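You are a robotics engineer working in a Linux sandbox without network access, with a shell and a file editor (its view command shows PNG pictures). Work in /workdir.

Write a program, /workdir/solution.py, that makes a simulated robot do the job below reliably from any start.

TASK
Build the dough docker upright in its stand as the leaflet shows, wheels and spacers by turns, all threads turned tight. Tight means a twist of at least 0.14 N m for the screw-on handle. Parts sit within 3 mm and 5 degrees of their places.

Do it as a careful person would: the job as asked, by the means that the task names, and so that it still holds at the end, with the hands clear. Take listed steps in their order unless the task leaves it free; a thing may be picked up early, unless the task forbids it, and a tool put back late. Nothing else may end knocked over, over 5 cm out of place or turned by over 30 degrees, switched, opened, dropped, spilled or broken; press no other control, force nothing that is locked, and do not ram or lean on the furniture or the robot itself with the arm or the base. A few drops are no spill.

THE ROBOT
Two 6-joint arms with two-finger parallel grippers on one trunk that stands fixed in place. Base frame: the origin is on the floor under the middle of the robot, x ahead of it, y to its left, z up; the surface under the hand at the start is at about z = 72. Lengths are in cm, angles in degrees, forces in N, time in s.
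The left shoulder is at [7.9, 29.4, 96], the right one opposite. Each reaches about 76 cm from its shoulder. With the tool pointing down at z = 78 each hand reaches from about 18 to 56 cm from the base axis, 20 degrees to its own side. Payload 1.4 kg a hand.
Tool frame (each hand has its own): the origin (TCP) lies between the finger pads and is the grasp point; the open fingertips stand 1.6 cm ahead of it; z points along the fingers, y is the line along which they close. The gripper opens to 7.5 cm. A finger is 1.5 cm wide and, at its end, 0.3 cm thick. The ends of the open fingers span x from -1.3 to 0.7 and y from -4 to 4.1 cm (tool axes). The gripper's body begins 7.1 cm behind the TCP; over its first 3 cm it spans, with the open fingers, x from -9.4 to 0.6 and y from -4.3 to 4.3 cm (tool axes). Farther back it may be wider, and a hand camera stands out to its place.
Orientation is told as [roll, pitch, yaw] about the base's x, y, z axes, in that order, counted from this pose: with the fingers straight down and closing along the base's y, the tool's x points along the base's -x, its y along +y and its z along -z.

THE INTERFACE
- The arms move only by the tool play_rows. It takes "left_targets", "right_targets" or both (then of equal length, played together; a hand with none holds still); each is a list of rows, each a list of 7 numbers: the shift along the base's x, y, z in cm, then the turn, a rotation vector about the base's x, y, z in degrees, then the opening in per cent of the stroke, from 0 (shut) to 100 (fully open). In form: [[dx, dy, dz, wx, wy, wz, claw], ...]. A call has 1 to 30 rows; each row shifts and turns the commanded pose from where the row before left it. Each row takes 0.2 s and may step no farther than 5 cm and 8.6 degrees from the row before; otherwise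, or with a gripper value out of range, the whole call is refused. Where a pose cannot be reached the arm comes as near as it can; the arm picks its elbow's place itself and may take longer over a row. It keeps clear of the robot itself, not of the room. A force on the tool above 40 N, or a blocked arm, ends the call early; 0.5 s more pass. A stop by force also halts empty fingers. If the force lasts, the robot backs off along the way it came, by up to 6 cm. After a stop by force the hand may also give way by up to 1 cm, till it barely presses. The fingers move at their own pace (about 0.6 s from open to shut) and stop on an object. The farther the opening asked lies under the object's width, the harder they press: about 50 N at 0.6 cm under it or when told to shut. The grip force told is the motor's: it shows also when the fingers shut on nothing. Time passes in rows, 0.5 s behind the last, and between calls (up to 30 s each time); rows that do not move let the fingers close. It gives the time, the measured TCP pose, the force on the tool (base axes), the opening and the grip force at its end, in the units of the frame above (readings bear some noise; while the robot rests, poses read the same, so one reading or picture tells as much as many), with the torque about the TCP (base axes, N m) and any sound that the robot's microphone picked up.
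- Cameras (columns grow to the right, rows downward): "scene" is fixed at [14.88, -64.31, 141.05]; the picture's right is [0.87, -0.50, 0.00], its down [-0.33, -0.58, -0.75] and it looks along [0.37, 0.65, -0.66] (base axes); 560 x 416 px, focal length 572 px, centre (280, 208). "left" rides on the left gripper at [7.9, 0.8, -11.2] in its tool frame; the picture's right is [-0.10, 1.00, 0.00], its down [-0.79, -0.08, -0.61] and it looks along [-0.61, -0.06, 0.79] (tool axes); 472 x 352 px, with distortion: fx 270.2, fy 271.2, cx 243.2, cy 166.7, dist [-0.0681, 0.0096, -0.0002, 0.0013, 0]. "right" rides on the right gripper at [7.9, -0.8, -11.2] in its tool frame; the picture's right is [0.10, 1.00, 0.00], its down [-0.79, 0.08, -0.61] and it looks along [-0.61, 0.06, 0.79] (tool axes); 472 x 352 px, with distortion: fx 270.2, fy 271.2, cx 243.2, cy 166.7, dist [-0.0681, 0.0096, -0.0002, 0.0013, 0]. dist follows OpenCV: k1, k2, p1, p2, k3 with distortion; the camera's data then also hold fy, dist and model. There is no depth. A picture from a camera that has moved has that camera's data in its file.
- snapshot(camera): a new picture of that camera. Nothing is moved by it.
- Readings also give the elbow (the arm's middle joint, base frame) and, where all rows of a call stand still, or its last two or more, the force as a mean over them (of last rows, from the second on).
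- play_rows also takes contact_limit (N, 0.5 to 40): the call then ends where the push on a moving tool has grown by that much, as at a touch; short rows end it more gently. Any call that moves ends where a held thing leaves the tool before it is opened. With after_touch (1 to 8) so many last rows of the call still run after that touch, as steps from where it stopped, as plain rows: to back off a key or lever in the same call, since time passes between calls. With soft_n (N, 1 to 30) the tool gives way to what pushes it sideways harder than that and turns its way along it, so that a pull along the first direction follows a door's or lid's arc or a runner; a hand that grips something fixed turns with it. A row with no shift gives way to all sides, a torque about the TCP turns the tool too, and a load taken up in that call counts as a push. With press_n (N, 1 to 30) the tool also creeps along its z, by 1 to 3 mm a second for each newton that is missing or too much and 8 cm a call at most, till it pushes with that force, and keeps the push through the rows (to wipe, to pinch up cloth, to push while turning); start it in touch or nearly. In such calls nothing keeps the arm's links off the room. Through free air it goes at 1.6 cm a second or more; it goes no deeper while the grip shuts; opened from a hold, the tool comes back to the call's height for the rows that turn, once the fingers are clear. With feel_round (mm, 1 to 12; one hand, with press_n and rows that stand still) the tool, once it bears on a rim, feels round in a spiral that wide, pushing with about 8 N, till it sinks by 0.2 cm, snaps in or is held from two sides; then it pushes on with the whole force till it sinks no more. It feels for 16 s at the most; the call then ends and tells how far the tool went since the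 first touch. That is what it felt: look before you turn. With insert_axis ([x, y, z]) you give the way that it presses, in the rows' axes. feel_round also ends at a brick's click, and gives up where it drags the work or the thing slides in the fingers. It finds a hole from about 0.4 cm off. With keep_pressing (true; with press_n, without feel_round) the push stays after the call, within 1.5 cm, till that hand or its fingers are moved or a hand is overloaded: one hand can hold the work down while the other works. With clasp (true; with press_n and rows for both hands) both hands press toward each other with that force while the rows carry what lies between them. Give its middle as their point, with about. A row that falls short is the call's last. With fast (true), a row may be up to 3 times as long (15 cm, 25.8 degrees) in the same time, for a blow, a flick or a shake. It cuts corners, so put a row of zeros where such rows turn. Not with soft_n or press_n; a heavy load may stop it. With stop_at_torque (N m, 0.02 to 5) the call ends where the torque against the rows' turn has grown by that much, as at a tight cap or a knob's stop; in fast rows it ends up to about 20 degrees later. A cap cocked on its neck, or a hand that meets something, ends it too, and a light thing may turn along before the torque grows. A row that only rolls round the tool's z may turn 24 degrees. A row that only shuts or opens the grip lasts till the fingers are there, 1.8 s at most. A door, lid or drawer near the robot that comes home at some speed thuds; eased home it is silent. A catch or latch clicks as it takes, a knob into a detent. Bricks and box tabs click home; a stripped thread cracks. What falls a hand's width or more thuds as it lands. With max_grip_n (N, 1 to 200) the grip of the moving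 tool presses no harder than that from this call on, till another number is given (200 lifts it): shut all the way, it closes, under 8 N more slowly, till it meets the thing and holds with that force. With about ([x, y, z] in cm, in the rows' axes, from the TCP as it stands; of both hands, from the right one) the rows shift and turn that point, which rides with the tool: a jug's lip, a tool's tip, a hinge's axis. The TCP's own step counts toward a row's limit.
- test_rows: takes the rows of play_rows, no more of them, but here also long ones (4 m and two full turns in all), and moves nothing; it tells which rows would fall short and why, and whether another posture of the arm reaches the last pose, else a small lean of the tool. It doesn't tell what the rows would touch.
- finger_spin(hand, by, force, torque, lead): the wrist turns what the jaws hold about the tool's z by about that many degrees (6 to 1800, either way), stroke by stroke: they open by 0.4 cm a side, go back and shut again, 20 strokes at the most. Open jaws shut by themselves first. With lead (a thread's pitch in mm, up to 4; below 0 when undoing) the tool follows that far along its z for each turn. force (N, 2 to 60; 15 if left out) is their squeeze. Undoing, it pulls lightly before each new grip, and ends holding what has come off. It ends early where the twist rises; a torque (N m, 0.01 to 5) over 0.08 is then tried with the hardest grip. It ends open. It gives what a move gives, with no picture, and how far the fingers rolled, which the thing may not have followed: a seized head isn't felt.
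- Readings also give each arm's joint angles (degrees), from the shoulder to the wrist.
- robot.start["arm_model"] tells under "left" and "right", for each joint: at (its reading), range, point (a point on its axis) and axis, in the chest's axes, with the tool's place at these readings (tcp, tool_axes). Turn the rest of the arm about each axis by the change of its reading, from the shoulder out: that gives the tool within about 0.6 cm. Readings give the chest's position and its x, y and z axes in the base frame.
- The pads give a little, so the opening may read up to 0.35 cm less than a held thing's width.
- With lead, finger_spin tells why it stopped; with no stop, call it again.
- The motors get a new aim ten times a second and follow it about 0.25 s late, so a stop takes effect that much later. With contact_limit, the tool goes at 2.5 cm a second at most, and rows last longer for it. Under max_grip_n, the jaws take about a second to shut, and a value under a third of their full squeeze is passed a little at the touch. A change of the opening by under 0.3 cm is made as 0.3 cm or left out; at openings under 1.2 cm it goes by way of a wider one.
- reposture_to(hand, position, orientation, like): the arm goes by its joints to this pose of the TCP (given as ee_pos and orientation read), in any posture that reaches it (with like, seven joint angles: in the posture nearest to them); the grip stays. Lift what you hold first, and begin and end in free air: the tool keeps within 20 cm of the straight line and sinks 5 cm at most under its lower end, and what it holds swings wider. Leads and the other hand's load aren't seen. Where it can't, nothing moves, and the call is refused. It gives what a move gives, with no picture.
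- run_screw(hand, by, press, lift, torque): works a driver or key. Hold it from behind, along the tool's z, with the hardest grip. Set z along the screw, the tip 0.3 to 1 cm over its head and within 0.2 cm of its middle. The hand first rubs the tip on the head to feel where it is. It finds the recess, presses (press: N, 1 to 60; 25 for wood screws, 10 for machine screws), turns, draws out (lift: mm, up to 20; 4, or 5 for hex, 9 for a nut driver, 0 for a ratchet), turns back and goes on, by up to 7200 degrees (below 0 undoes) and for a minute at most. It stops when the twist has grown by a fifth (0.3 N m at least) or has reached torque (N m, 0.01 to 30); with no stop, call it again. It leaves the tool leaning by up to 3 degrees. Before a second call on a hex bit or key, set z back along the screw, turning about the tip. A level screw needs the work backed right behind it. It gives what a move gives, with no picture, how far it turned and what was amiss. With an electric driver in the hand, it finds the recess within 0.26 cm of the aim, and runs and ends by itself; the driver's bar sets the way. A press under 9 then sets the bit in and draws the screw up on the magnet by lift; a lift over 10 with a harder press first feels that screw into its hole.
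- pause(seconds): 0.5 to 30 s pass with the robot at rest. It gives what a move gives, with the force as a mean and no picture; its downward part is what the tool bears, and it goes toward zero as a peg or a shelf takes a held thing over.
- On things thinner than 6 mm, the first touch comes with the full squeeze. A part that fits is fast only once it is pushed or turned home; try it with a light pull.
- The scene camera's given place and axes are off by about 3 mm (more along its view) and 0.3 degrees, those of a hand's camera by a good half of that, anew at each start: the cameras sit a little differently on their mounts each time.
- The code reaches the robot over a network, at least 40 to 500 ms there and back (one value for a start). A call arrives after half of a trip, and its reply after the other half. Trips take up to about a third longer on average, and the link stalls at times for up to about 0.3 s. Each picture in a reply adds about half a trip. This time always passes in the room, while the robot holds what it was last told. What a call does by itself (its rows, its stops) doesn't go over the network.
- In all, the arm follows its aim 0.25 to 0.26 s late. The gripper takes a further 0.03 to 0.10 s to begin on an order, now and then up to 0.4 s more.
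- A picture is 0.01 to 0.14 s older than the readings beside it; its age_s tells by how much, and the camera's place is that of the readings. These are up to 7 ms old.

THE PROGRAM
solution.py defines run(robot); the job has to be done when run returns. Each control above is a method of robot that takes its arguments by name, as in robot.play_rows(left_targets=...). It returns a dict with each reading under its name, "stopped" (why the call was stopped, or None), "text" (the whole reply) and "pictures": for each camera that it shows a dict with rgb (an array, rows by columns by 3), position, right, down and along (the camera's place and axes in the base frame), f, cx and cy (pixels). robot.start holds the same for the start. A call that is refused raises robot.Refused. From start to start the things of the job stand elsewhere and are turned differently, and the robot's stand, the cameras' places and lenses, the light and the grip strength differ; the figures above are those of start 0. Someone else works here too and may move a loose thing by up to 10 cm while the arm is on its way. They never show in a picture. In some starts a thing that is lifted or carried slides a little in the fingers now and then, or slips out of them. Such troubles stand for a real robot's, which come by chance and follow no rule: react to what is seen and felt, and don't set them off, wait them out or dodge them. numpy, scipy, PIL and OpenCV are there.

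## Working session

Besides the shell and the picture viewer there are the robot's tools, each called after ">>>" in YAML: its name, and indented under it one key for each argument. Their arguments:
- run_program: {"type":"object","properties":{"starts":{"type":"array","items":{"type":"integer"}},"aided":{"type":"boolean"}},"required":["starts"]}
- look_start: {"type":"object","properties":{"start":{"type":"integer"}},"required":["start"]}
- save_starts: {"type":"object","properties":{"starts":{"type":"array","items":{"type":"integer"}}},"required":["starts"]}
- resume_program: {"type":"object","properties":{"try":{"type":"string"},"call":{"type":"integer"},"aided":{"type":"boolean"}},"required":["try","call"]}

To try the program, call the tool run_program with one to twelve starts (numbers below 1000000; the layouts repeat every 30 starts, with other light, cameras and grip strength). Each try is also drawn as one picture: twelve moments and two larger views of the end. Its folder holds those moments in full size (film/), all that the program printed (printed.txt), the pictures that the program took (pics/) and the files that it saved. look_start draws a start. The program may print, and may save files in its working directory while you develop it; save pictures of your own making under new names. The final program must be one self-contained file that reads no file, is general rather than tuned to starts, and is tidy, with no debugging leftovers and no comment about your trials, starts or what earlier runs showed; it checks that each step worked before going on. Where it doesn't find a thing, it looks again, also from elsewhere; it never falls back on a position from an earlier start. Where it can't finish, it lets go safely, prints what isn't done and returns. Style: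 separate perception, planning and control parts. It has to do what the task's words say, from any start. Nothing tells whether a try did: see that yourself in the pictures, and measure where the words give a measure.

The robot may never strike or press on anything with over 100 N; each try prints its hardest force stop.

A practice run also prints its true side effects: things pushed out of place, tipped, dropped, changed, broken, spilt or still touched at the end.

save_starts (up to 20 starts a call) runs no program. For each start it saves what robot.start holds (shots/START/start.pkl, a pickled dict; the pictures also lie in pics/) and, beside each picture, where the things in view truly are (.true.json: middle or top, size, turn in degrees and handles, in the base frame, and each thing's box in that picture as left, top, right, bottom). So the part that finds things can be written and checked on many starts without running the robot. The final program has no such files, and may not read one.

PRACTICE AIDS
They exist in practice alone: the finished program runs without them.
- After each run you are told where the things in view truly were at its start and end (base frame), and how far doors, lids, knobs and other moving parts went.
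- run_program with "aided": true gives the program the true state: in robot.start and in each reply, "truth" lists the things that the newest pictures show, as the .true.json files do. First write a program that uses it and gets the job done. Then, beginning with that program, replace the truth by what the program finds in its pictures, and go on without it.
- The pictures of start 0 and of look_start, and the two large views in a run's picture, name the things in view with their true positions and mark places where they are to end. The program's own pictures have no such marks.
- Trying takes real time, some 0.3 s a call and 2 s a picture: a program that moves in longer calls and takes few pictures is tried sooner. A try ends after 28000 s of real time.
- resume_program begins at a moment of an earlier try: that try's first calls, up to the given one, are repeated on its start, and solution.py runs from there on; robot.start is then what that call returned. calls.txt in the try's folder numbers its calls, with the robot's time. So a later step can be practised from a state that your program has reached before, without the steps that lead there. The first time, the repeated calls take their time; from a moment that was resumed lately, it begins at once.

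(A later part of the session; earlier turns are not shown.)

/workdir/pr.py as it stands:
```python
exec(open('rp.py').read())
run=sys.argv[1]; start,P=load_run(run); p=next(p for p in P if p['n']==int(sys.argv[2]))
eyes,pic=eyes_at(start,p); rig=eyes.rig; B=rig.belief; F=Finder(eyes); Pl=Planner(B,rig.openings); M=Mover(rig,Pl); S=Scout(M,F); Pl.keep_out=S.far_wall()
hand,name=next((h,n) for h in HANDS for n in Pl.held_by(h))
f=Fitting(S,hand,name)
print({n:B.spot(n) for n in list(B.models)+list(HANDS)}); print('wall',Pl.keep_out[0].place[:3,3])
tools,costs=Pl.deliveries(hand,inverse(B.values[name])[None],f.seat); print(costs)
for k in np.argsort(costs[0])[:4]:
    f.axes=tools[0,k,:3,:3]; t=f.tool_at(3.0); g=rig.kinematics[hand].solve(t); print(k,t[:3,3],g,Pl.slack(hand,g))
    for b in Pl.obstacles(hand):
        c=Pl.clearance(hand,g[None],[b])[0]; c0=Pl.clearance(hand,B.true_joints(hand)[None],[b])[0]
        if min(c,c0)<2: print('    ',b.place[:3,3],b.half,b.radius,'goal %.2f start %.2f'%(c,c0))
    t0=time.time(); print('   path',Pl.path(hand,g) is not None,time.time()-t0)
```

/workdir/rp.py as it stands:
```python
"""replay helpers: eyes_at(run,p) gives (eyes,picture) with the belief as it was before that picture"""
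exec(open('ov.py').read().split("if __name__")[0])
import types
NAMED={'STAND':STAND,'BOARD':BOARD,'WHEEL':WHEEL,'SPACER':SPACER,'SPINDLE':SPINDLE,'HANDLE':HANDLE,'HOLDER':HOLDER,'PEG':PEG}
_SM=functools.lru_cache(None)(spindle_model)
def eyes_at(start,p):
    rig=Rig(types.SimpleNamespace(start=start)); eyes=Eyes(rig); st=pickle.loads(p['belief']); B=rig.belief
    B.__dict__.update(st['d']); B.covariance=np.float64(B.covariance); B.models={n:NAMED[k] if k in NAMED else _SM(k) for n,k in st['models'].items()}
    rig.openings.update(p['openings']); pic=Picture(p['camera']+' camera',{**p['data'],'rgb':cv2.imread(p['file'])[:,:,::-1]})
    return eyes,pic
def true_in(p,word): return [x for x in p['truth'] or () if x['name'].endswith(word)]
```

```bash
cd /workdir && awk '$1>=36 && $1<=48' runs/033_start325/log.txt | cut -c1-170 | head -24; python3 pr.py 033_start325 47 2>&1 | cut -c1-400 | tail -22
```

```text
  36   74.7   go straight right [ 42.36 -33.    90.49] miss [-0.08  0.14 -0.03] F [0.5 0.  1.1] Tz 0.04 w 4.99
  37   75.6   go trim right [ 42.26 -33.09  90.11] miss [-0.18  0.04 -0.11] F [-0.4  0.7  0.5] Tz 0.04 w 4.99
  38   76.6   go trim right [ 42.56 -33.12  90.26] miss [ 0.12 -0.03  0.05] F [ 2.  -0.2 -1. ] Tz 0.02 w 4.99
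  39   76.6    see right spindle ok 0.84 len 629 share 0.67 surp 8 [-0.06  0.21  0.1  -0.01 -0.02  1.41]
  40   78.3   grip right True 0.89
  41   79.5   go straight right [ 42.37 -33.31  91.91] miss [-0.22 -0.01 -0.29] F [-2.1 -0.4 -3.5] Tz 0.01 w 0.89
  41   79.5 SAY TEST DROP ('lift', 11) [ 42.37 -33.31  91.91]
  44   84.3   go straight right [ 42.3  -33.26  99.53] miss [-0.19  0.02 -0.22] F [-1.1 -0.3 -4.1] Tz -0.02 w 0.89
  45   84.3    see right spindle ok 0.68/0.64/0.82/0.86/0.83/0.76 len 352 share 0.44 surp 0 [ 0.74 -0.96 -0.08 -2.37 -1.88 -1.68]
  46   87.5   go straight right [ 42.26 -33.19 102.13] miss [-0.04  0.07 -0.32] F [-6.  -0.7 -4.9] Tz 0.0 w 0.89
  47   87.5    see right spindle ok 0.86 len 359 share 0.45 surp 1 [ 0.03 -0.04 -0.   -0.28 -0.2  -0.14]
  47   87.5 HELD spindle [ 1.36 -0.01  2.3  -0.18 -2.88  0.19] [ 0.76 -0.13  0.08  1.93  1.31 -2.89]
  47   87.5 PRESENT
  47   87.5 SAY the spindle cannot be brought to its seat as it is held.
  47   87.5 PRESENT
  47   87.5 SAY the spindle cannot be brought to its seat as it is held.
  47   87.5 PRESENT
  47   87.5 SAY the spindle cannot be brought to its seat as it is held.
  47   87.5 PRESENT
  47   87.5 SAY the spindle cannot be brought to its seat as it is held.
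  47   87.5 PRESENT
  47   87.5 SAY the spindle cannot be brought to its seat as it is held.
  47   87.5 PRESENT
  47   87.5 SAY the spindle cannot be brought to its seat as it is held.
{'stand': array([41.64,  6.16, 71.89]), 'spindle': array([ 42.27, -34.02,  82.21]), 'holder': array([ 42.32, -33.15,  72.97]), 'wheel 0': array([26.55, 35.87, 74.12]), 'spacer 0': array([ 51.05, -33.79,  73.37]), 'spacer 1': array([ 46.81, -31.31,  73.09]), 'spacer 2': array([ 34.79, -12.88,  73.5 ]), 'handle': array([ 27.7 , -15.48,  74.35]), 'board 0': array([ 39.78, -25.76,  72.03]), 'spacer 3'
wall [ 72.61 -21.15  76.84]
[[inf inf inf inf]]
0 [ 42.05   6.16 100.02] [ 49.12    nan    nan    nan 116.89  93.59] -99.0
   path False 0.01122593879699707
1 [ 42.02   6.28 100.02] [45.07 44.25 39.79 69.08 89.45 -0.67] 20.85161566357418
     [41.67  6.16 74.49] [2.15 2.15 2.6 ] 0.0 goal 0.65 start 4.00
   path True 0.021366596221923828
2 [ 41.9    6.24 100.02] [ 40.92    nan    nan    nan  62.3  -95.64] -99.0
   path False 0.010988473892211914
3 [ 41.93   6.12 100.02] [ 44.98    nan    nan    nan  89.84 178.86] -99.0
   path False 0.01121664047241211
```

```bash
cd /workdir && python3 ov.py 033_start319 480 483 489 493; awk '$1>=478 && $1<=483' runs/033_start319/log.txt | cut -c1-170; awk '$1>=553' runs/033_start319/log.txt | grep -v "NO$\|see.*\(board\|stand\|holder\|spindle\|left left\|right right\)" | cut -c1-170 | tail -14
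```

```text
 478  757.3   go visit left [ 29.98  33.37 100.83] miss [-0.02  0.37 -0.17] F [ 4.1 -0.4  0.8] Tz 0.07 w 6.88
 478  757.3 STEP handle 9
 478  757.3 VIEWS handle
 478  757.3 PICK handle right cost 2.74 [ 52.8  -12.29  74.08] slope 4 tilt 0 
 479  761.9   go visit right [ 51.95 -11.67  80.29] miss [-0.35 -0.13  0.51] F [-3.6 -1.8  0.6] Tz 0.04 w 4.18
 480  761.9    see right board 1 ok 0.97 len 209 share 0.23 surp 13 [-0.94 -0.16  0.08 -0.65  1.65  0.27]
 480  761.9    see right handle ok 0.85 len 372 share 1.00 surp 17 [-0.17  0.45  0.01  2.05  0.76 -1.76]
 481  764.4   go straight right [ 52.   -11.78  79.31] miss [0.24 0.21 0.38] F [3.6 1.3 0.6] Tz -0.02 w 4.18
 482  765.6   go straight right [ 51.14 -12.1   77.15] miss [-0.63 -0.11  0.22] F [-7.  -1.5  4.1] Tz 0.01 w 4.16
 483  765.6    see right handle ok 0.22/0.82 len 327 share 0.81 surp 8 [-0.84 -1.9   0.49 -5.41 -0.07  0.21]
 569  986.4   go visit right [ 56.19 -10.79  80.13] miss [-0.05 -0.33 -0.21] F [-5.8 -1.3  0.8] Tz 0.02 w 4.18
 570  986.4    see right handle ok 0.81 len 391 share 1.00 surp 7 [-0.06  0.08  0.09  8.32 -6.45  4.9 ]
 570  986.4 SAY no grasp fits the handle.
 570  986.4 VIEWS handle
 570  986.4 PICK handle right cost 5.03 [ 56.85 -11.29  73.94] slope 23 tilt 26 relay
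 572  998.4   go visit right [ 57.03 -11.63  80.49] miss [ 0.   -0.11 -0.13] F [ 0.9 -0.6 -0.6] Tz 0.0 w 4.18
 573  998.4    see right handle ok 0.91 len 305 share 0.94 surp 26 [-0.15 -0.36 -0.08  0.74  0.37 -0.21]
 573  998.4 SAY no grasp fits the handle.
 573  998.4 VIEWS handle
 573  998.4 SAY no hand can get at the handle.
 573  998.4 SAY Stopped: the handle could not be fitted.
 574 1005.1   go visit right [ 30.16 -32.88 101.04] miss [0.16 0.13 0.04] F [1.3 0.1 0.2] Tz 0.02 w 4.18
 574 1005.1 SAY Not done. Still to fit: handle
 574 1005.1 SAY END t 1005.1 cpu 173
```

View /workdir/v/a.png

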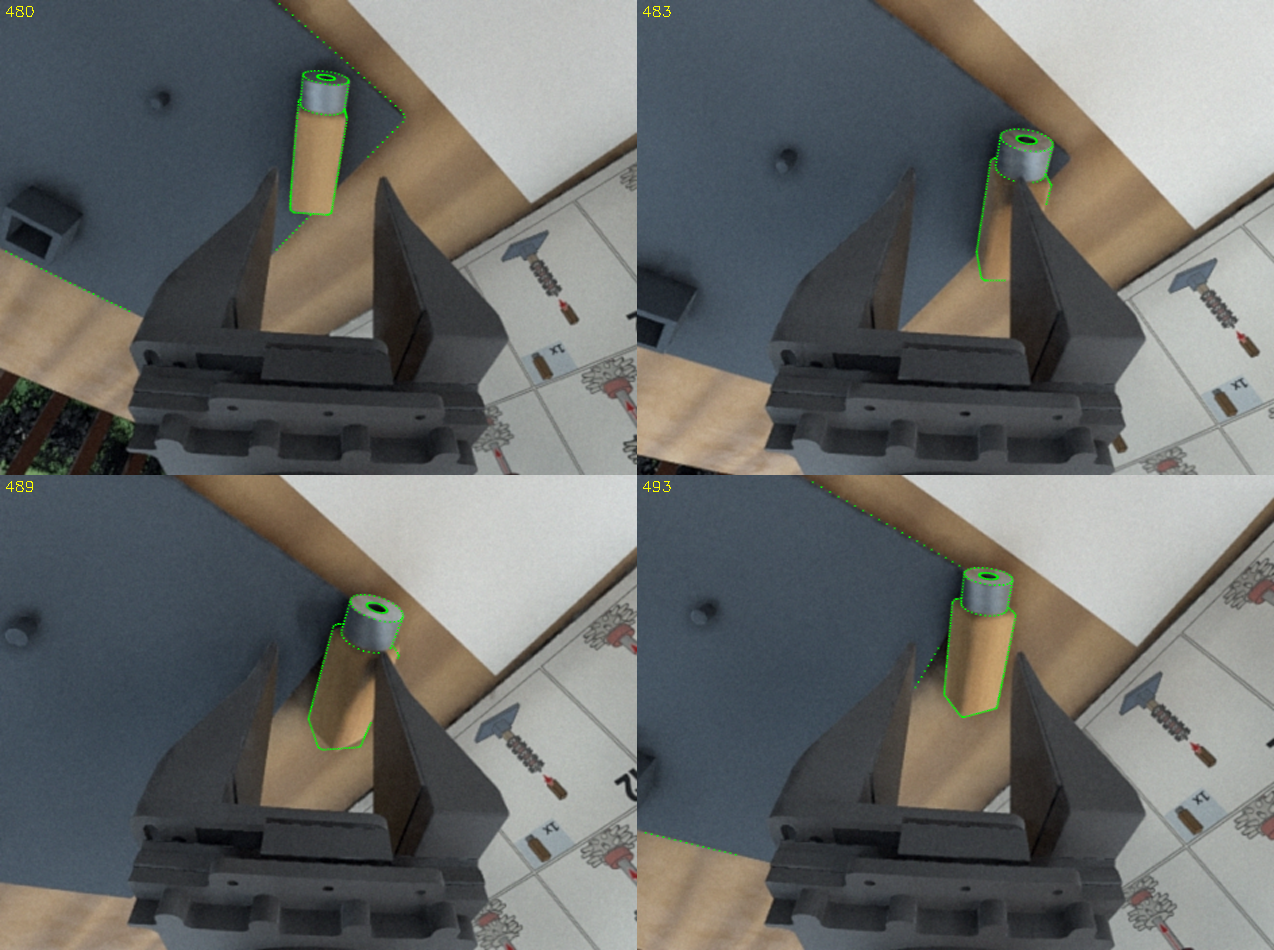

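```bash
cd /workdir && wc -l src/* && cat src/h_planning.py
```

```text
   219 src/a_geometry.py
    92 src/b_kinematics.py
   259 src/d_edges.py
   150 src/e_models.py
   143 src/f_belief.py
   147 src/g_eyes.py
   213 src/g_finder.py
   319 src/h_planning.py
   171 src/i_control.py
    59 src/j_mover.py
    85 src/k_scout.py
   123 src/l_hands.py
   281 src/m_fitting.py
   160 src/n_job.py
  2421 total


# ======================================================================================
# Planning: free postures, paths, viewpoints and grasps.
# ======================================================================================

TABLE_TOP = box(200, 300, 60, TABLE).moved(shift(x=110))
OWN_BODY = [box(60, 85.5, 81.75, 85.5).moved(shift(x=-14.25)), box(60, 85.5, 0, 82).moved(shift(x=-20)),
            box(20, 30, 85, 140).moved(shift(x=-8.25)), *(drum(5.25, 85, 99.75).moved(shift(6, y)) for y in (30, -30))]
APPROACH = 5.0
QUARTER = 90.0
DEEPEST = 6.2

Grasp = collections.namedtuple('Grasp', 'cost name hand hold opening')

# Where a thing goes: its foot enters the base at a height, turned by a multiple of key, and is led to a depth.
# The tool must be able to make the moves from the entry; with sweeps, these may come near the robot's body.
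# The other hand's camera watches from a distance, looking down by dip.
Seat = collections.namedtuple('Seat', 'base entry foot key depth moves sweeps distance dip')


def ring_seat(ring):
    return Seat('spindle', TIP, shift(z=-ring.height / 2), key=1, depth=DEEPEST,
                moves=[shift(z=3.5), shift(z=-DEEPEST - 0.6)], sweeps=False, distance=19, dip=10)


SEATS = {WHEEL: ring_seat(WHEEL), SPACER: ring_seat(SPACER),
         SPINDLE: Seat('stand', SOCKET_TOP, np.eye(4), key=90, depth=SOCKET_DEPTH,
                       moves=[shift(z=6), shift(z=-SOCKET_DEPTH)], sweeps=False, distance=22, dip=20),
         HANDLE: Seat('spindle', TIP, MOUTH, key=1, depth=1.0,
                      moves=[shift(z=3.5), turn(z=-QUARTER / 2), turn(z=-QUARTER - 5)],
                      sweeps=True, distance=19, dip=10)}


def tool_axes(yaw, tilt, lean=0.0):
    """Fingers that point toward yaw, raised by tilt from straight down, the camera beneath them."""
    return spins(UP, yaw) @ spins([0, -1, 0], tilt) @ spins([1, 0, 0], lean) @ FINGERS_DOWN


def poses(positions, axes):
    result = np.zeros(axes.shape[:-2] + (4, 4))
    result[..., :3, :3], result[..., :3, 3], result[..., 3, 3] = axes, positions, 1
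    return result


def grid(*values):
    return [axis.ravel() for axis in np.meshgrid(*(np.asarray(v, float) for v in values), indexing='ij')]


def between(a, b, step):
    """Postures from a (left out) to b, no joint moving more than step from one to the next."""
    count = max(1, int(np.ceil(np.abs(b - a).max() / step)))
    return a + (b - a) * np.arange(1, count + 1)[:, None] / count


def room_round(points, tools, blocks, margins=0.0):
    """For each tool pose: the least distance of these points of the tool from the blocks, less their margins."""
    middle = (points.min(0) + points.max(0)) / 2
    radius = (np.linalg.norm(points - middle, axis=1) + margins).max()
    placed = points @ np.swapaxes(tools[:, :3, :3], 1, 2) + tools[:, None, :3, 3]
    room = np.full(len(tools), FAR)
    for block in blocks:
        near = block.distance(tools[:, :3, :3] @ middle + tools[:, :3, 3]) - radius < room
        if near.any():
            room[near] = np.minimum(room[near], (block.distance(placed[near]) - margins).min(1))
    return room


def model_holds(model, seat):
    """Tool poses in a thing's own axes by which it can be held, and how much each is disliked."""
    if model is SPINDLE:
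        yaw, tilt = grid(np.arange(0, 360, 10), [15, 20, 25, 30, 35])
        return poses([0, 0, TIP - 4.5], tool_axes(yaw, tilt)), np.abs(tilt - 22) / 15
    return handle_holds() if model is HANDLE else ring_holds(model, seat)


def handle_holds():
    """The handle is held across, so that it stands upright when the fingers are level."""
    yaw, tilt, lean, along = grid([180, 0], [-14, 0, 12, 24], [0, -12, 12, -22, 22], [0.9, -0.5])
    axes = tool_axes(yaw, tilt, lean)
    tips = np.column_stack([along, 0 * yaw, -0.9 + 0.013 * np.abs(tilt) + 0.04 * np.abs(lean)])
    return poses(tips - axes @ [0, 0, 1.6], axes), np.abs(tilt) / 20 + np.abs(lean) / 12 + (0.9 - along) / 2


def ring_holds(ring, seat):
    """Steep fingers leave the spindle no room over the bore, so they do only for moving a ring about."""
    yaw, tilt, up = grid(np.arange(0, 360, 9), np.arange(17 if seat else -25, 53, 7), [0.22, 0.45])
    axes, back = tool_axes(yaw, tilt), (0.4 if ring is WHEEL else 0.15) - 0.02 * np.maximum(tilt - 31, 0)
    tips = np.where(tilt[:, None] < -5, Gripper.CORNER * [-1, 1, 1], Gripper.CORNER)
    corners = spins(UP, yaw)[:, :, 0] * -(back * (tilt > -5))[:, None] + (up - ring.height / 2)[:, None] * UP
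    steep, flat = ((31 - tilt) / 12, (tilt - 31) / 7) if seat else ((10 - tilt) / 25, (tilt - 24) / 7)
    dislike = np.maximum(np.maximum(steep, flat), 0) + (up - 0.22) * 5
    return poses(corners - np.einsum('nij,nj->ni', axes, tips), axes), dislike


class Planner:
    """All postures here are true ones: the joint readings plus the errors that the belief has found."""

    def __init__(self, belief, openings):
        self.belief, self.kinematics, self.openings = belief, belief.kinematics, openings
        self.keep_out, self.failed_grasps, self.ways_back = [], [], {hand: [] for hand in HANDS}
        self.random = np.random.default_rng(0)

    def slack(self, hand, joints, reserve=1.0):
        return self.kinematics[hand].slack(joints - self.belief.joint_error(hand), reserve)

    def strain(self, hand, joints):
        """How awkward postures are: near a limit, or with the wrist far from straight. Infinite if out of reach."""
        slack = self.slack(hand, joints)
        strain = np.maximum(15 - slack, 0) / 10 + np.abs(joints[..., 4] - 90) / 60 + np.abs(joints[..., 5]) / 200
        return np.where(slack > 0.5, strain + 10 * (slack < 3), np.inf)

    def thing_blocks(self, names):
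        return [block.moved(self.belief.place(name)) for name in names for block in self.belief.models[name].blocks]

    def held_by(self, hand):
        return [name for name in self.belief.models if self.belief.parents[name] == hand]

    def arm_blocks(self, hand, joints=None):
        joints = self.belief.true_joints(hand) if joints is None else joints
        tool, marks = self.kinematics[hand].forward(joints), self.kinematics[hand].skeleton(joints)
        blocks = [block.moved(tool) for block in gripper_at(hand, self.openings[hand]).blocks]
        blocks += [rod(a, b, 4.0) for a, b in zip(marks, marks[1:])]
        return [Block(block.place, block.half + [0, 0, 1.5], block.radius + 1.5) for block in blocks]

    def obstacles(self, hand):
        names = [name for name in self.belief.models if self.belief.parents[name] != hand]
        return [TABLE_TOP, *self.keep_out, *self.thing_blocks(names), *self.arm_blocks(other(hand))]

    def link_room(self, hand, joints, blocks):
        """The room round the forearm and the wrist, which also keeps off the first joint's axis."""
        marks = self.kinematics[hand].skeleton(joints)
        forearm = marks[:, 1:2] + (marks[:, 2:3] - marks[:, 1:2]) * np.linspace(0, 1, 7)[:, None]
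        links = np.concatenate([forearm, marks[:, 3:]], axis=1)
        out = np.linalg.norm(marks[:, 3, :2] - self.kinematics[hand].points[0][:2], axis=1)
        return np.min([out, *(block.distance(links).min(1) for block in blocks)], axis=0) - 4.0

    def body_room(self, hand, joints, blocks):
        """The room round the arm behind its fingers. The robot also shuns its body, by where it reads the arm to be."""
        forward, model = self.kinematics[hand].forward, gripper_at(hand, STROKE)
        read = joints - self.belief.joint_error(hand)
        return np.min([self.link_room(hand, joints, blocks),
                       room_round(model.body_skin, forward(joints), [*blocks, *OWN_BODY]),
                       1.5 * (self.link_room(hand, read, OWN_BODY) - 0.3),
                       1.5 * room_round(model.body_skin, forward(read), OWN_BODY, model.margins)], axis=0)

    def clearance(self, hand, joints, blocks):
        """For each posture: the room round the whole arm and what it holds."""
        load = [carry(self.belief.values[name] @ shift(z=-slide), self.belief.models[name].skin)
                for name in self.held_by(hand) for slide in {0.0, self.belief.models[name].slide}]
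        front = np.vstack([gripper_at(hand, self.openings[hand]).finger_skin, *load])
        return np.minimum(room_round(front, self.kinematics[hand].forward(joints), [*blocks, *OWN_BODY]),
                          self.body_room(hand, joints, blocks))

    def path(self, hand, goal, margin=2.0):
        """Postures that lead to goal with margin all round, by random detours or the way that the arm came; or None."""
        start, blocks = self.belief.true_joints(hand), self.obstacles(hand)
        kinematics = self.kinematics[hand]
        ends = self.clearance(hand, np.array([start, goal]), blocks) - 0.15
        spots = kinematics.forward(np.array([start, goal]))[:, :3, 3]

        def is_free(postures):
            away = np.linalg.norm(kinematics.forward(postures)[:, None, :3, 3] - spots, axis=2)
            return np.all(self.clearance(hand, postures, blocks) >= np.minimum(margin, (ends + 0.15 * away).min(1)))

        routes = [[goal]]
        for spread in (3, 6, 11, 18, 28):
            lifts = self.random.normal([0, -0.9, 0.2, -0.2, 0, 0], [0.4, 0.6, 0.8, 0.9, 0.6, 0.6], (3, 25, 6)) * spread
            first, middle, last = lifts + np.array([start, (start + goal) / 2, goal])[:, None]
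            options = [[a, goal] for a in (*middle, *first[:8], *last[:8])]
            options += [[a, b, goal] for a, b in zip(first, last)]
            options += [[a, m, b, goal] for a, m, b in zip(first, middle, last)] if spread > 6 else []
            options = [route for route in options if self.slack(hand, np.array(route[:-1])).min() > 2]
            routes += sorted(options, key=lambda route: np.abs(np.diff([start, *route], axis=0)).max(1).sum())
        back = self.ways_back[hand]
        routes += [[*back[:count], *route] for route in routes[:30] for count in range(1, len(back) + 1)]
        for route in routes if ends[1] > 0 else ():
            legs = list(zip([start, *route], route))
            if is_free(np.array(route)) and all(is_free(between(a, b, 1.5)) for a, b in legs):
                self.ways_back[hand] = [a for a, _ in reversed(legs)]
                return np.vstack([between(a, b, 4.0) for a, b in legs])
        return None

    def line(self, hand, goal, step=1.5):
        """Postures that take the tool straight to a pose, as far as the arm can follow."""
        postures = self.kinematics[hand].solve(poses_between(self.belief.place(hand), goal, step, 6))
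        return postures[np.logical_and.accumulate(self.slack(hand, postures, 0.6) > 0.5)]

    def free_postures(self, hand, tools, cost, avoid=()):
        """Of tool poses with these costs, the free postures, cheapest first."""
        joints = self.kinematics[hand].solve(tools)
        cost = cost + self.strain(hand, joints)
        order = [k for k in np.argsort(cost) if np.isfinite(cost[k])]
        blocks = [*self.obstacles(hand), *avoid]
        for first in range(0, len(order), 40):
            batch = joints[order[first:first + 40]]
            yield from batch[self.clearance(hand, batch, blocks) >= 2.5]

    def viewpoints(self, hand, target, distance, dip, toward=None, avoid=()):
        """Free postures whose camera has target a little above its axis, best first.

        It is wanted at this distance, looking down by dip degrees, and toward this heading if one is given.
        """
        mount = self.belief.values[hand + ' camera']
        ray = mount[:3, :3] @ rotation([8, 0, 0]) @ UP
        outward = heading(target - self.kinematics[hand].points[0])
        distances = distance * np.array([0.85, 1, 1.2, 1.45])
        yaw, tilt, away = grid(outward + np.arange(-100, 101, 10), np.arange(-35, 71, 5), distances)
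        axes = tool_axes(yaw, tilt)
        sight = axes @ ray
        tools = poses(target - sight * away[:, None] - axes @ mount[:3, 3], axes)
        cost = np.abs(np.log(away / distance)) * 5 + np.abs(np.degrees(np.arcsin(-sight[:, 2])) - dip) / 20
        return self.free_postures(hand, tools, cost + (0 if toward is None else np.abs(wrap(yaw - toward)) / 15), avoid)

    def entry(self, seat):
        return self.belief.place(seat.base) @ shift(z=seat.entry)

    def deliveries(self, hand, holds, seat):
        """For each hold (rows) and turn of the thing on its seat (columns): the tool's entry pose, and its cost."""
        entry, kinematics = self.entry(seat), self.kinematics[hand]
        turns = np.array([turn(z=angle) for angle in range(0, 360, max(seat.key, 10))])
        turned = turns @ inverse(seat.foot) @ holds[:, None]
        postures = [kinematics.solve(entry @ move @ turned) for move in seat.moves]
        costs = np.max([self.strain(hand, joints) for joints in postures], axis=0)
        for joints in postures if seat.sweeps else ():
            able = np.isfinite(costs)
            room = self.body_room(hand, joints[able], []) if able.any() else 0
            costs[able] += np.where(room > 0.3, np.maximum(2.5 - room, 0) / 2, np.inf)
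        return entry @ turned, costs

    def grasps(self, name, seat=None):
        """The ways in which a hand can take a thing and then bring it to a seat, best first.

        Where the thing seems to be sunk into the ground, the ground is taken to lie that much lower.
        """
        model, place = self.belief.models[name], self.belief.place(name)
        holds, costs = model_holds(model, seat)
        others = [thing for thing in self.belief.models if thing != name and self.belief.parents[thing] not in HANDS]
        boards = [thing for thing in others if self.belief.models[thing] is BOARD]
        floors = [TABLE_TOP, *self.thing_blocks(boards)]
        sunk = min(block.distance(carry(place, model.skin)).min() for block in floors)
        floors = [block.moved(shift(z=min(sunk, 0))) for block in floors]
        things = self.thing_blocks(thing for thing in others if thing not in boards)
        stations = np.array([shift(z=rise) @ place @ holds for rise in (0, APPROACH / 2, APPROACH)])
        for failed in self.failed_grasps:
            alike = np.einsum('ij,nij->n', failed[:3, :3], stations[0, :, :3, :3]) > 2.8
            costs = costs + 1.5 * alike * (np.linalg.norm(stations[0, :, :3, 3] - failed[:3, 3], axis=1) < 2)
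        found = []
        for hand in HANDS:
            joints = self.kinematics[hand].solve(stations)
            total = costs + self.strain(hand, joints).max(0) + max(0, -side_of(hand) * place[1, 3]) / 20
            index = np.flatnonzero(np.isfinite(total))
            if seat and len(index):
                total[index] += self.deliveries(hand, holds[index], seat)[1].min(1)
                index = index[np.isfinite(total[index])]
            if not len(index):
                continue
            body = np.min([self.body_room(hand, station[index], floors + things) for station in joints], axis=0)
            for gap in model.gaps:
                opening = min(model.width + 2 * gap, STROKE)
                skin = np.vstack([gripper_at(hand, width).finger_skin for width in (opening, model.width)])
                below = room_round(skin, stations[0, index], floors)
                beside = np.min([room_round(skin, station[index], things) for station in stations], axis=0)
                tight = np.maximum(1.2 - beside, 0) * 2 + np.maximum(2 - body, 0) + (model.gaps[0] - gap) * 2
                found += [Grasp(total[index[k]] + tight[k], name, hand, holds[index[k]], opening)
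                          for k in np.flatnonzero((below > 0.1) & (beside > 0.15) & (body > 0.9))]
        return sorted(found, key=lambda grasp: grasp.cost)

    def ground_under(self, point, reach):
        """The height of the level ground round a point; None where a board's edge runs there."""
        beyond = board_edge(self.belief, point)[0]
        if beyond < -reach:
            return TABLE + BOARD_HEIGHT
        return TABLE if beyond > reach and len(self.belief.known(BOARD)) == 2 else None

    def resting_places(self, hand, name, seat=None):
        """Free, level places on which a hand can lay what it holds. With a seat: only those good for going on to it."""
        belief, model = self.belief, self.belief.models[name]
        things = self.thing_blocks(thing for thing in belief.models if thing not in (name, *belief.known(BOARD)))
        reach, spots = np.linalg.norm(model.skin[:, :2], axis=1).max(), []
        for x, y in zip(*grid(np.arange(27, 50, 3), np.arange(-42, 43, 3))):
            ground = self.ground_under([x, y, TABLE], reach + 0.5)
            if ground and min(block.distance(np.array([x, y, ground + 0.5])) for block in things) > reach + 3:
                spots.append([x, y, ground + model.rest])
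        if not spots:
            return
        places = np.array([pose(spot) @ turn(z=angle) for spot in spots for angle in range(0, 360, 20)])
        hold = inverse(belief.values[name])
        stations = self.kinematics[hand].solve([shift(z=rise) @ places @ hold for rise in (0, APPROACH)])
        costs = self.strain(hand, stations).max(0) / 2
        costs += np.linalg.norm(places[:, :2, 3] - [38, 0.6 * belief.spot(name)[1]], axis=1) / 15
        costs += places[:, 2, 3] < TABLE + model.rest + 0.5
        onward = self.onward_costs(model, places, seat) if seat else 0 * costs
        order = [k for k in np.argsort(costs + onward)[:80] if np.isfinite(costs[k] + onward[k])
                 and self.body_room(hand, stations[:, k], [TABLE_TOP, *things]).min() > 1.5]
        for leeway, k in itertools.product((1.0, 0.0), order):
            if not seat or self.leads_on(name, places[k], leeway, seat, onward[k] + 2):
                yield places[k]

    def leads_on(self, name, place, leeway, seat, most):
        """Whether a thing that comes to lie within leeway of a place has a grasp for its seat cheaper than most."""
        before = self.belief.saved()
        for x, y in set(itertools.product((-leeway, leeway), repeat=2)):
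            self.belief.put(name, shift(x, y) @ place, np.zeros(6))
            grasps = self.grasps(name, seat)
            self.belief.restore(before)
            if not grasps or grasps[0].cost >= most:
                return False
        return True

    def onward_costs(self, model, places, seat):
        """About how hard it would be to take a thing from each of these places to its seat."""
        holds, dislike = model_holds(model, seat)
        costs = []
        for hand in HANDS:
            total = dislike + self.deliveries(hand, holds, seat)[1].min(1)
            for k in np.argsort(total)[:12]:
                costs.append(total[k] + self.strain(hand, self.kinematics[hand].solve(places @ holds[k])))
        return np.min(costs, axis=0)
```

```bash
cd /workdir && cat src/l_hands.py src/n_job.py
```

```text
# ======================================================================================
# The job, part 2: taking things up and laying them down.
# ======================================================================================

class Picker:
    """Gets things into a hand, held so that they can go onto their seats."""

    DETOUR = 3.5

    def __init__(self, scout):
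        self.scout, self.mover, self.finder, self.eyes = scout, scout.mover, scout.finder, scout.finder.eyes
        self.rig, self.planner, self.belief = scout.rig, scout.planner, scout.belief

    def best_grasp(self, model, seat):
        grasps = [grasp for name in self.belief.known(model) for grasp in self.planner.grasps(name, seat)[:1]]
        return min(grasps, key=lambda grasp: grasp.cost, default=None)

    def take(self, model):
        """Take a thing of this kind. One that lies awkwardly is first laid down in a better way."""
        self.scout.hunt(model)
        grasp = self.best_grasp(model, SEATS[model])
        if model is not SPINDLE and (grasp is None or grasp.cost > self.DETOUR):
            detour = self.best_grasp(model, None)
            if detour and (grasp is None or detour.cost + self.DETOUR < grasp.cost):
                detour = self.pick(detour, None)
                self.lay_down(detour.hand, detour.name, SEATS[model])
                self.scout.hunt(model)
                grasp = self.best_grasp(model, SEATS[model])
        if grasp is None:
            self.finder.lose(self.belief.known(model)[0])
            raise Setback(f'no hand can get at the {model.kind}')
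        return self.pick(grasp, SEATS[model])

    def tool_for(self, grasp, rise=0.0):
        return shift(z=rise) @ self.belief.place(grasp.name) @ grasp.hold

    def approach(self, grasp, seat):
        """Go over the thing and look at it from near by. Gives the grasp that is best by that look."""
        model = self.belief.models[grasp.name]
        for _ in range(4):
            self.rig.preset_fingers(grasp.hand, grasp.opening)
            if not self.mover.go(grasp.hand, self.tool_for(grasp, APPROACH)):
                self.planner.failed_grasps.append(self.tool_for(grasp))
                raise Setback(f'there is no free way to the {model.kind}')
            aimed = self.tool_for(grasp)
            if grasp.name not in self.scout.review(grasp.hand):
                if grasp.name in self.belief.models:
                    self.finder.lose(grasp.name)
                raise Setback(f'the {model.kind} is not where it was')
            grasps = self.planner.grasps(grasp.name, seat)
            for option in grasps:
                off = step_between(aimed, self.tool_for(option))
                near = np.linalg.norm(off[:3]) < 1.5 and np.linalg.norm(off[3:]) < 15
                if option.hand == grasp.hand and near and option.cost < grasps[0].cost + 0.6:
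                    return option
            if not grasps:
                break
            if grasps[0].hand != grasp.hand:
                self.mover.park(grasp.hand)
            grasp = grasps[0]
        raise Setback(f'no grasp fits the {model.kind}')

    def close_in(self, grasp):
        """Go down to a thing, with a look before each stage, and grip it. Tells whether that worked."""
        hand, name = grasp.hand, grasp.name
        if not all(self.mover.straight(hand, self.tool_for(grasp, rise)) for rise in (APPROACH - 1.5, 1.5)):
            return False
        if not self.eyes.look(hand, name) or not self.mover.straight(hand, self.tool_for(grasp, 0.3)):
            return False
        self.rig.trim(hand, Gripper.CORNER, carry(self.tool_for(grasp), Gripper.CORNER), 0.15, 0.1)
        self.eyes.look(hand, name)
        off = np.linalg.norm(self.tool_for(grasp)[:3, 3] - self.belief.spot(hand))
        return off < 0.6 and self.rig.grip(hand, self.belief.models[name].width)

    def pick(self, grasp, seat):
        grasp = self.approach(grasp, seat)
        hand, name, model = grasp.hand, grasp.name, self.belief.models[grasp.name]
        self.rig.preset_fingers(hand, grasp.opening)
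        if not self.close_in(grasp):
            self.planner.failed_grasps.append(self.tool_for(grasp))
            self.rig.set_fingers(hand, grasp.opening)
            self.mover.straight(hand, self.tool_for(grasp, APPROACH))
            self.eyes.unsettle(name)
            raise Setback(f'the fingers did not get hold of the {model.kind}')
        self.belief.attach(name, hand)
        if model is HANDLE:
            lying = self.belief.values[name]
            squared = swing(lying[:3, 1], [0, np.sign(lying[1, 1]), 0])
            self.belief.values[name] = pose(lying[:3, 3], squared @ lying[:3, :3])
        self.belief.shake(name, [0.2, 0.3, 0.1, 2, 2, 2])
        self.belief.loosen(name, [0, 0, 0, 0, 0, {WHEEL: 6, SPINDLE: 2.3}.get(model, 0)])
        self.lift_clear(hand, name)
        return grasp

    def lift_clear(self, hand, name):
        """Lift until the thing itself is seen to be high enough, as it may slide in the fingers."""
        wanted = self.belief.spot(name)[2] + APPROACH + self.belief.models[name].slide
        for _ in range(3):
            self.mover.rise(hand, wanted - self.belief.spot(name)[2])
            self.eyes.look(hand, name)
            if self.belief.spot(name)[2] > wanted - 1.2:
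                return

    def lay_down(self, hand, name, seat=None):
        """Lay a held thing on a free place; with a seat, on one from which it can be taken there."""
        model = self.belief.models[name]
        for place in itertools.islice(self.planner.resting_places(hand, name, seat), 4):
            if self.mover.go(hand, shift(z=APPROACH + model.slide) @ place @ inverse(self.belief.values[name])):
                break
        else:
            raise Setback(f'there is no free place for the {model.kind}')
        self.scout.review(hand)
        self.mover.straight(hand, shift(z=0.4) @ place @ inverse(self.belief.values[name]))
        middle = self.belief.values[name][:3, 3]
        self.rig.lower(hand, middle, self.belief.spot(name)[2] - place[2, 3] + 0.2)
        self.rig.set_fingers(hand, min(model.width + 2, STROKE))
        self.belief.attach(name, None)
        self.eyes.unsettle(name)
        self.belief.assume(name, None, place, [99, 99, 0.05, 0.5, 0.5, 99])
        self.mover.rise(hand, APPROACH + model.slide)
        self.scout.review(hand)


# ======================================================================================
# The job, part 4: its steps, in the leaflet's order.
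# ======================================================================================

class Job:
    TRIES = 7

    def __init__(self, robot):
        self.rig = Rig(robot)
        self.belief, self.eyes = self.rig.belief, Eyes(self.rig)
        self.planner, self.finder = Planner(self.belief, self.rig.openings), Finder(self.eyes)
        self.mover = Mover(self.rig, self.planner)
        self.scout = Scout(self.mover, self.finder)
        self.picker = Picker(self.scout)
        self.parts, self.count = [SPINDLE, *RINGS, HANDLE], 0

    def build(self):
        self.scout.survey()
        while self.parts:
            self.persist(self.parts[0])
            self.finder.wanted[self.parts.pop(0)] -= 1

    def held(self):
        return next(((hand, name) for hand in HANDS for name in self.planner.held_by(hand)), None)

    def persist(self, model):
        """Fit one part, starting over after each setback."""
        anew = False
        for attempt in range(self.TRIES):
            try:
                if self.held() and anew and model is not SPINDLE:
                    self.picker.lay_down(*self.held(), SEATS[model])
                if not self.held():
                    self.picker.take(model)
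                fitting = (Socketing if model is SPINDLE else Fitting)(self.scout, *self.held())
                fitting.present()
                fitting.engage()
                {SPINDLE: self.seat_spindle, HANDLE: self.screw_handle}.get(model, self.seat_ring)(fitting)
                return
            except Setback as setback:
                print(f'{setback}.')
                anew = isinstance(setback, Misheld) or attempt % 2 == 1
                if isinstance(setback, Dropped) and self.fell_into_place(model):
                    return
        raise Failure(f'the {model.kind} could not be fitted')

    def clear_hands(self):
        """Park both hands. One that is hemmed in waits for the other."""
        stand = self.belief.spot('stand') if self.belief.known(STAND) else np.zeros(3)
        hands = sorted(HANDS, key=lambda hand: -np.linalg.norm((self.belief.spot(hand) - stand)[:2]))
        for hand in hands + hands[:1]:
            self.mover.park(hand)

    def fell_into_place(self, model):
        """After a part has slipped: take the hand away, and see whether the part went to its seat by itself."""
        hand, name = self.held()
        seat = SEATS[model]
        off = (inverse(self.planner.entry(seat)) @ self.belief.place(name) @ seat.foot)[:3, 3]
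        self.finder.lose(name)
        if np.linalg.norm(off[:2]) < 3 and model is not HANDLE:
            self.mover.draw_back(hand, model.width + 2)
            self.clear_hands()
            return self.spindle_stands(hand) if model is SPINDLE else self.ring_is_on(model, hand, 0.0)
        self.mover.draw_back(hand, STROKE)
        self.clear_hands()
        return False

    def shows(self, name, hand, height):
        """Whether a part of the docker is seen in its place, from where a hand is or from elsewhere."""
        if name in self.eyes.look(hand, 'stand', 'spindle', name):
            return True
        for looker in (other(hand), hand):
            views = self.planner.viewpoints(looker, self.belief.spot('stand', [0, 0, height]), 20, 30)
            if self.mover.visit(looker, views) and name in self.eyes.look(looker, 'stand', 'spindle', name):
                return True
            self.mover.park(looker)
        return False

    def spindle_stands(self, hand):
        self.belief.put('spindle', shift(z=SOCKET_FLOOR), [0.05, 0.05, 0.05, 0.7, 0.7, 1], 'stand', SPINDLE)
        if self.shows('spindle', hand, 12):
            return True
        self.finder.lose('spindle')
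        return False

    def seat_spindle(self, fitting):
        if not fitting.push(SOCKET_DEPTH + 0.3) and fitting.offset()[2] > -2.5:
            fitting.give_up('jams in the stand')
        self.belief.attach('spindle', 'stand')
        self.mover.draw_back(fitting.hand, 4.0)
        if not self.spindle_stands(fitting.hand):
            raise Setback('the spindle is not seen in the stand')
        self.clear_hands()

    def ring_is_on(self, ring, hand, spin):
        """See whether one more ring lies on the stack; if so it counts as part of the spindle from now on."""
        height = stack_top(self.count) + ring.height / 2
        self.belief.put('top ring', shift(z=height) @ turn(z=spin), [0.03, 0.03, 0.08, 0.5, 0.5, 10], 'spindle', ring)
        seen = self.shows('top ring', hand, SOCKET_FLOOR + height)
        self.belief.forget('top ring')
        if seen:
            self.count += 1
            self.belief.models['spindle'] = spindle_model(self.count)
        return seen

    def seat_ring(self, fitting):
        room = DEEPEST / max(-fitting.axes[2, 2], 0.8)
        depth = min(room, TIP - stack_top(self.count) - 0.3)
        if not fitting.push(2.5):
            fitting.give_up('hangs on the shoulder of the spindle')
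        if depth > 3:
            fitting.push(depth)
        spin = heading(self.belief.relative(fitting.name, 'spindle')[0][:3, 0])
        self.finder.lose(fitting.name)
        self.mover.draw_back(fitting.hand, fitting.model.width + 1.5)
        self.belief.loosen('spindle', [0, 0, 0, 0.5, 0.5, 0.5])
        if not self.ring_is_on(fitting.model, fitting.hand, spin):
            raise Setback(f'the {fitting.model.kind} is not seen on the stack')
        self.finder.last_seen.pop(fitting.model)
        self.clear_hands()

    def screw_handle(self, fitting):
        """Turn the handle until it is tight, and see that it has truly run down to the top wheel."""
        screwing, watcher = Screwing(fitting), other(fitting.hand)
        for _ in range(3):
            before = fitting.offset()[2]
            if not self.mover.park(watcher, wide=True):
                fitting.give_up('has no room to be turned')
            tight = screwing.tighten(30)
            screwing.reckon()
            fitting.post_watcher()
            fitting.watch()
            height = fitting.offset()[2]
            if tight and height < SHOULDER - TIP + 0.38:
                break
            if tight or height > before - 0.15:
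                self.mover.park(watcher, wide=True)
                screwing.undo()
                fitting.give_up('does not run down its thread')
        self.belief.attach('handle', 'spindle')
        self.mover.draw_back(fitting.hand, STROKE)
        if not tight:
            raise Failure('the handle does not come tight')

    def let_go(self):
        if self.held():
            self.picker.lay_down(*self.held())


def run(robot):
    job = Job(robot)
    for step in (job.build, job.let_go, job.clear_hands):
        try:
            step()
        except (Failure, robot.Refused, np.linalg.LinAlgError) as trouble:
            print(f'Stopped: {trouble}.')
    if job.parts:
        print('Not done. Still to fit:', ', '.join(part.kind for part in job.parts))
```

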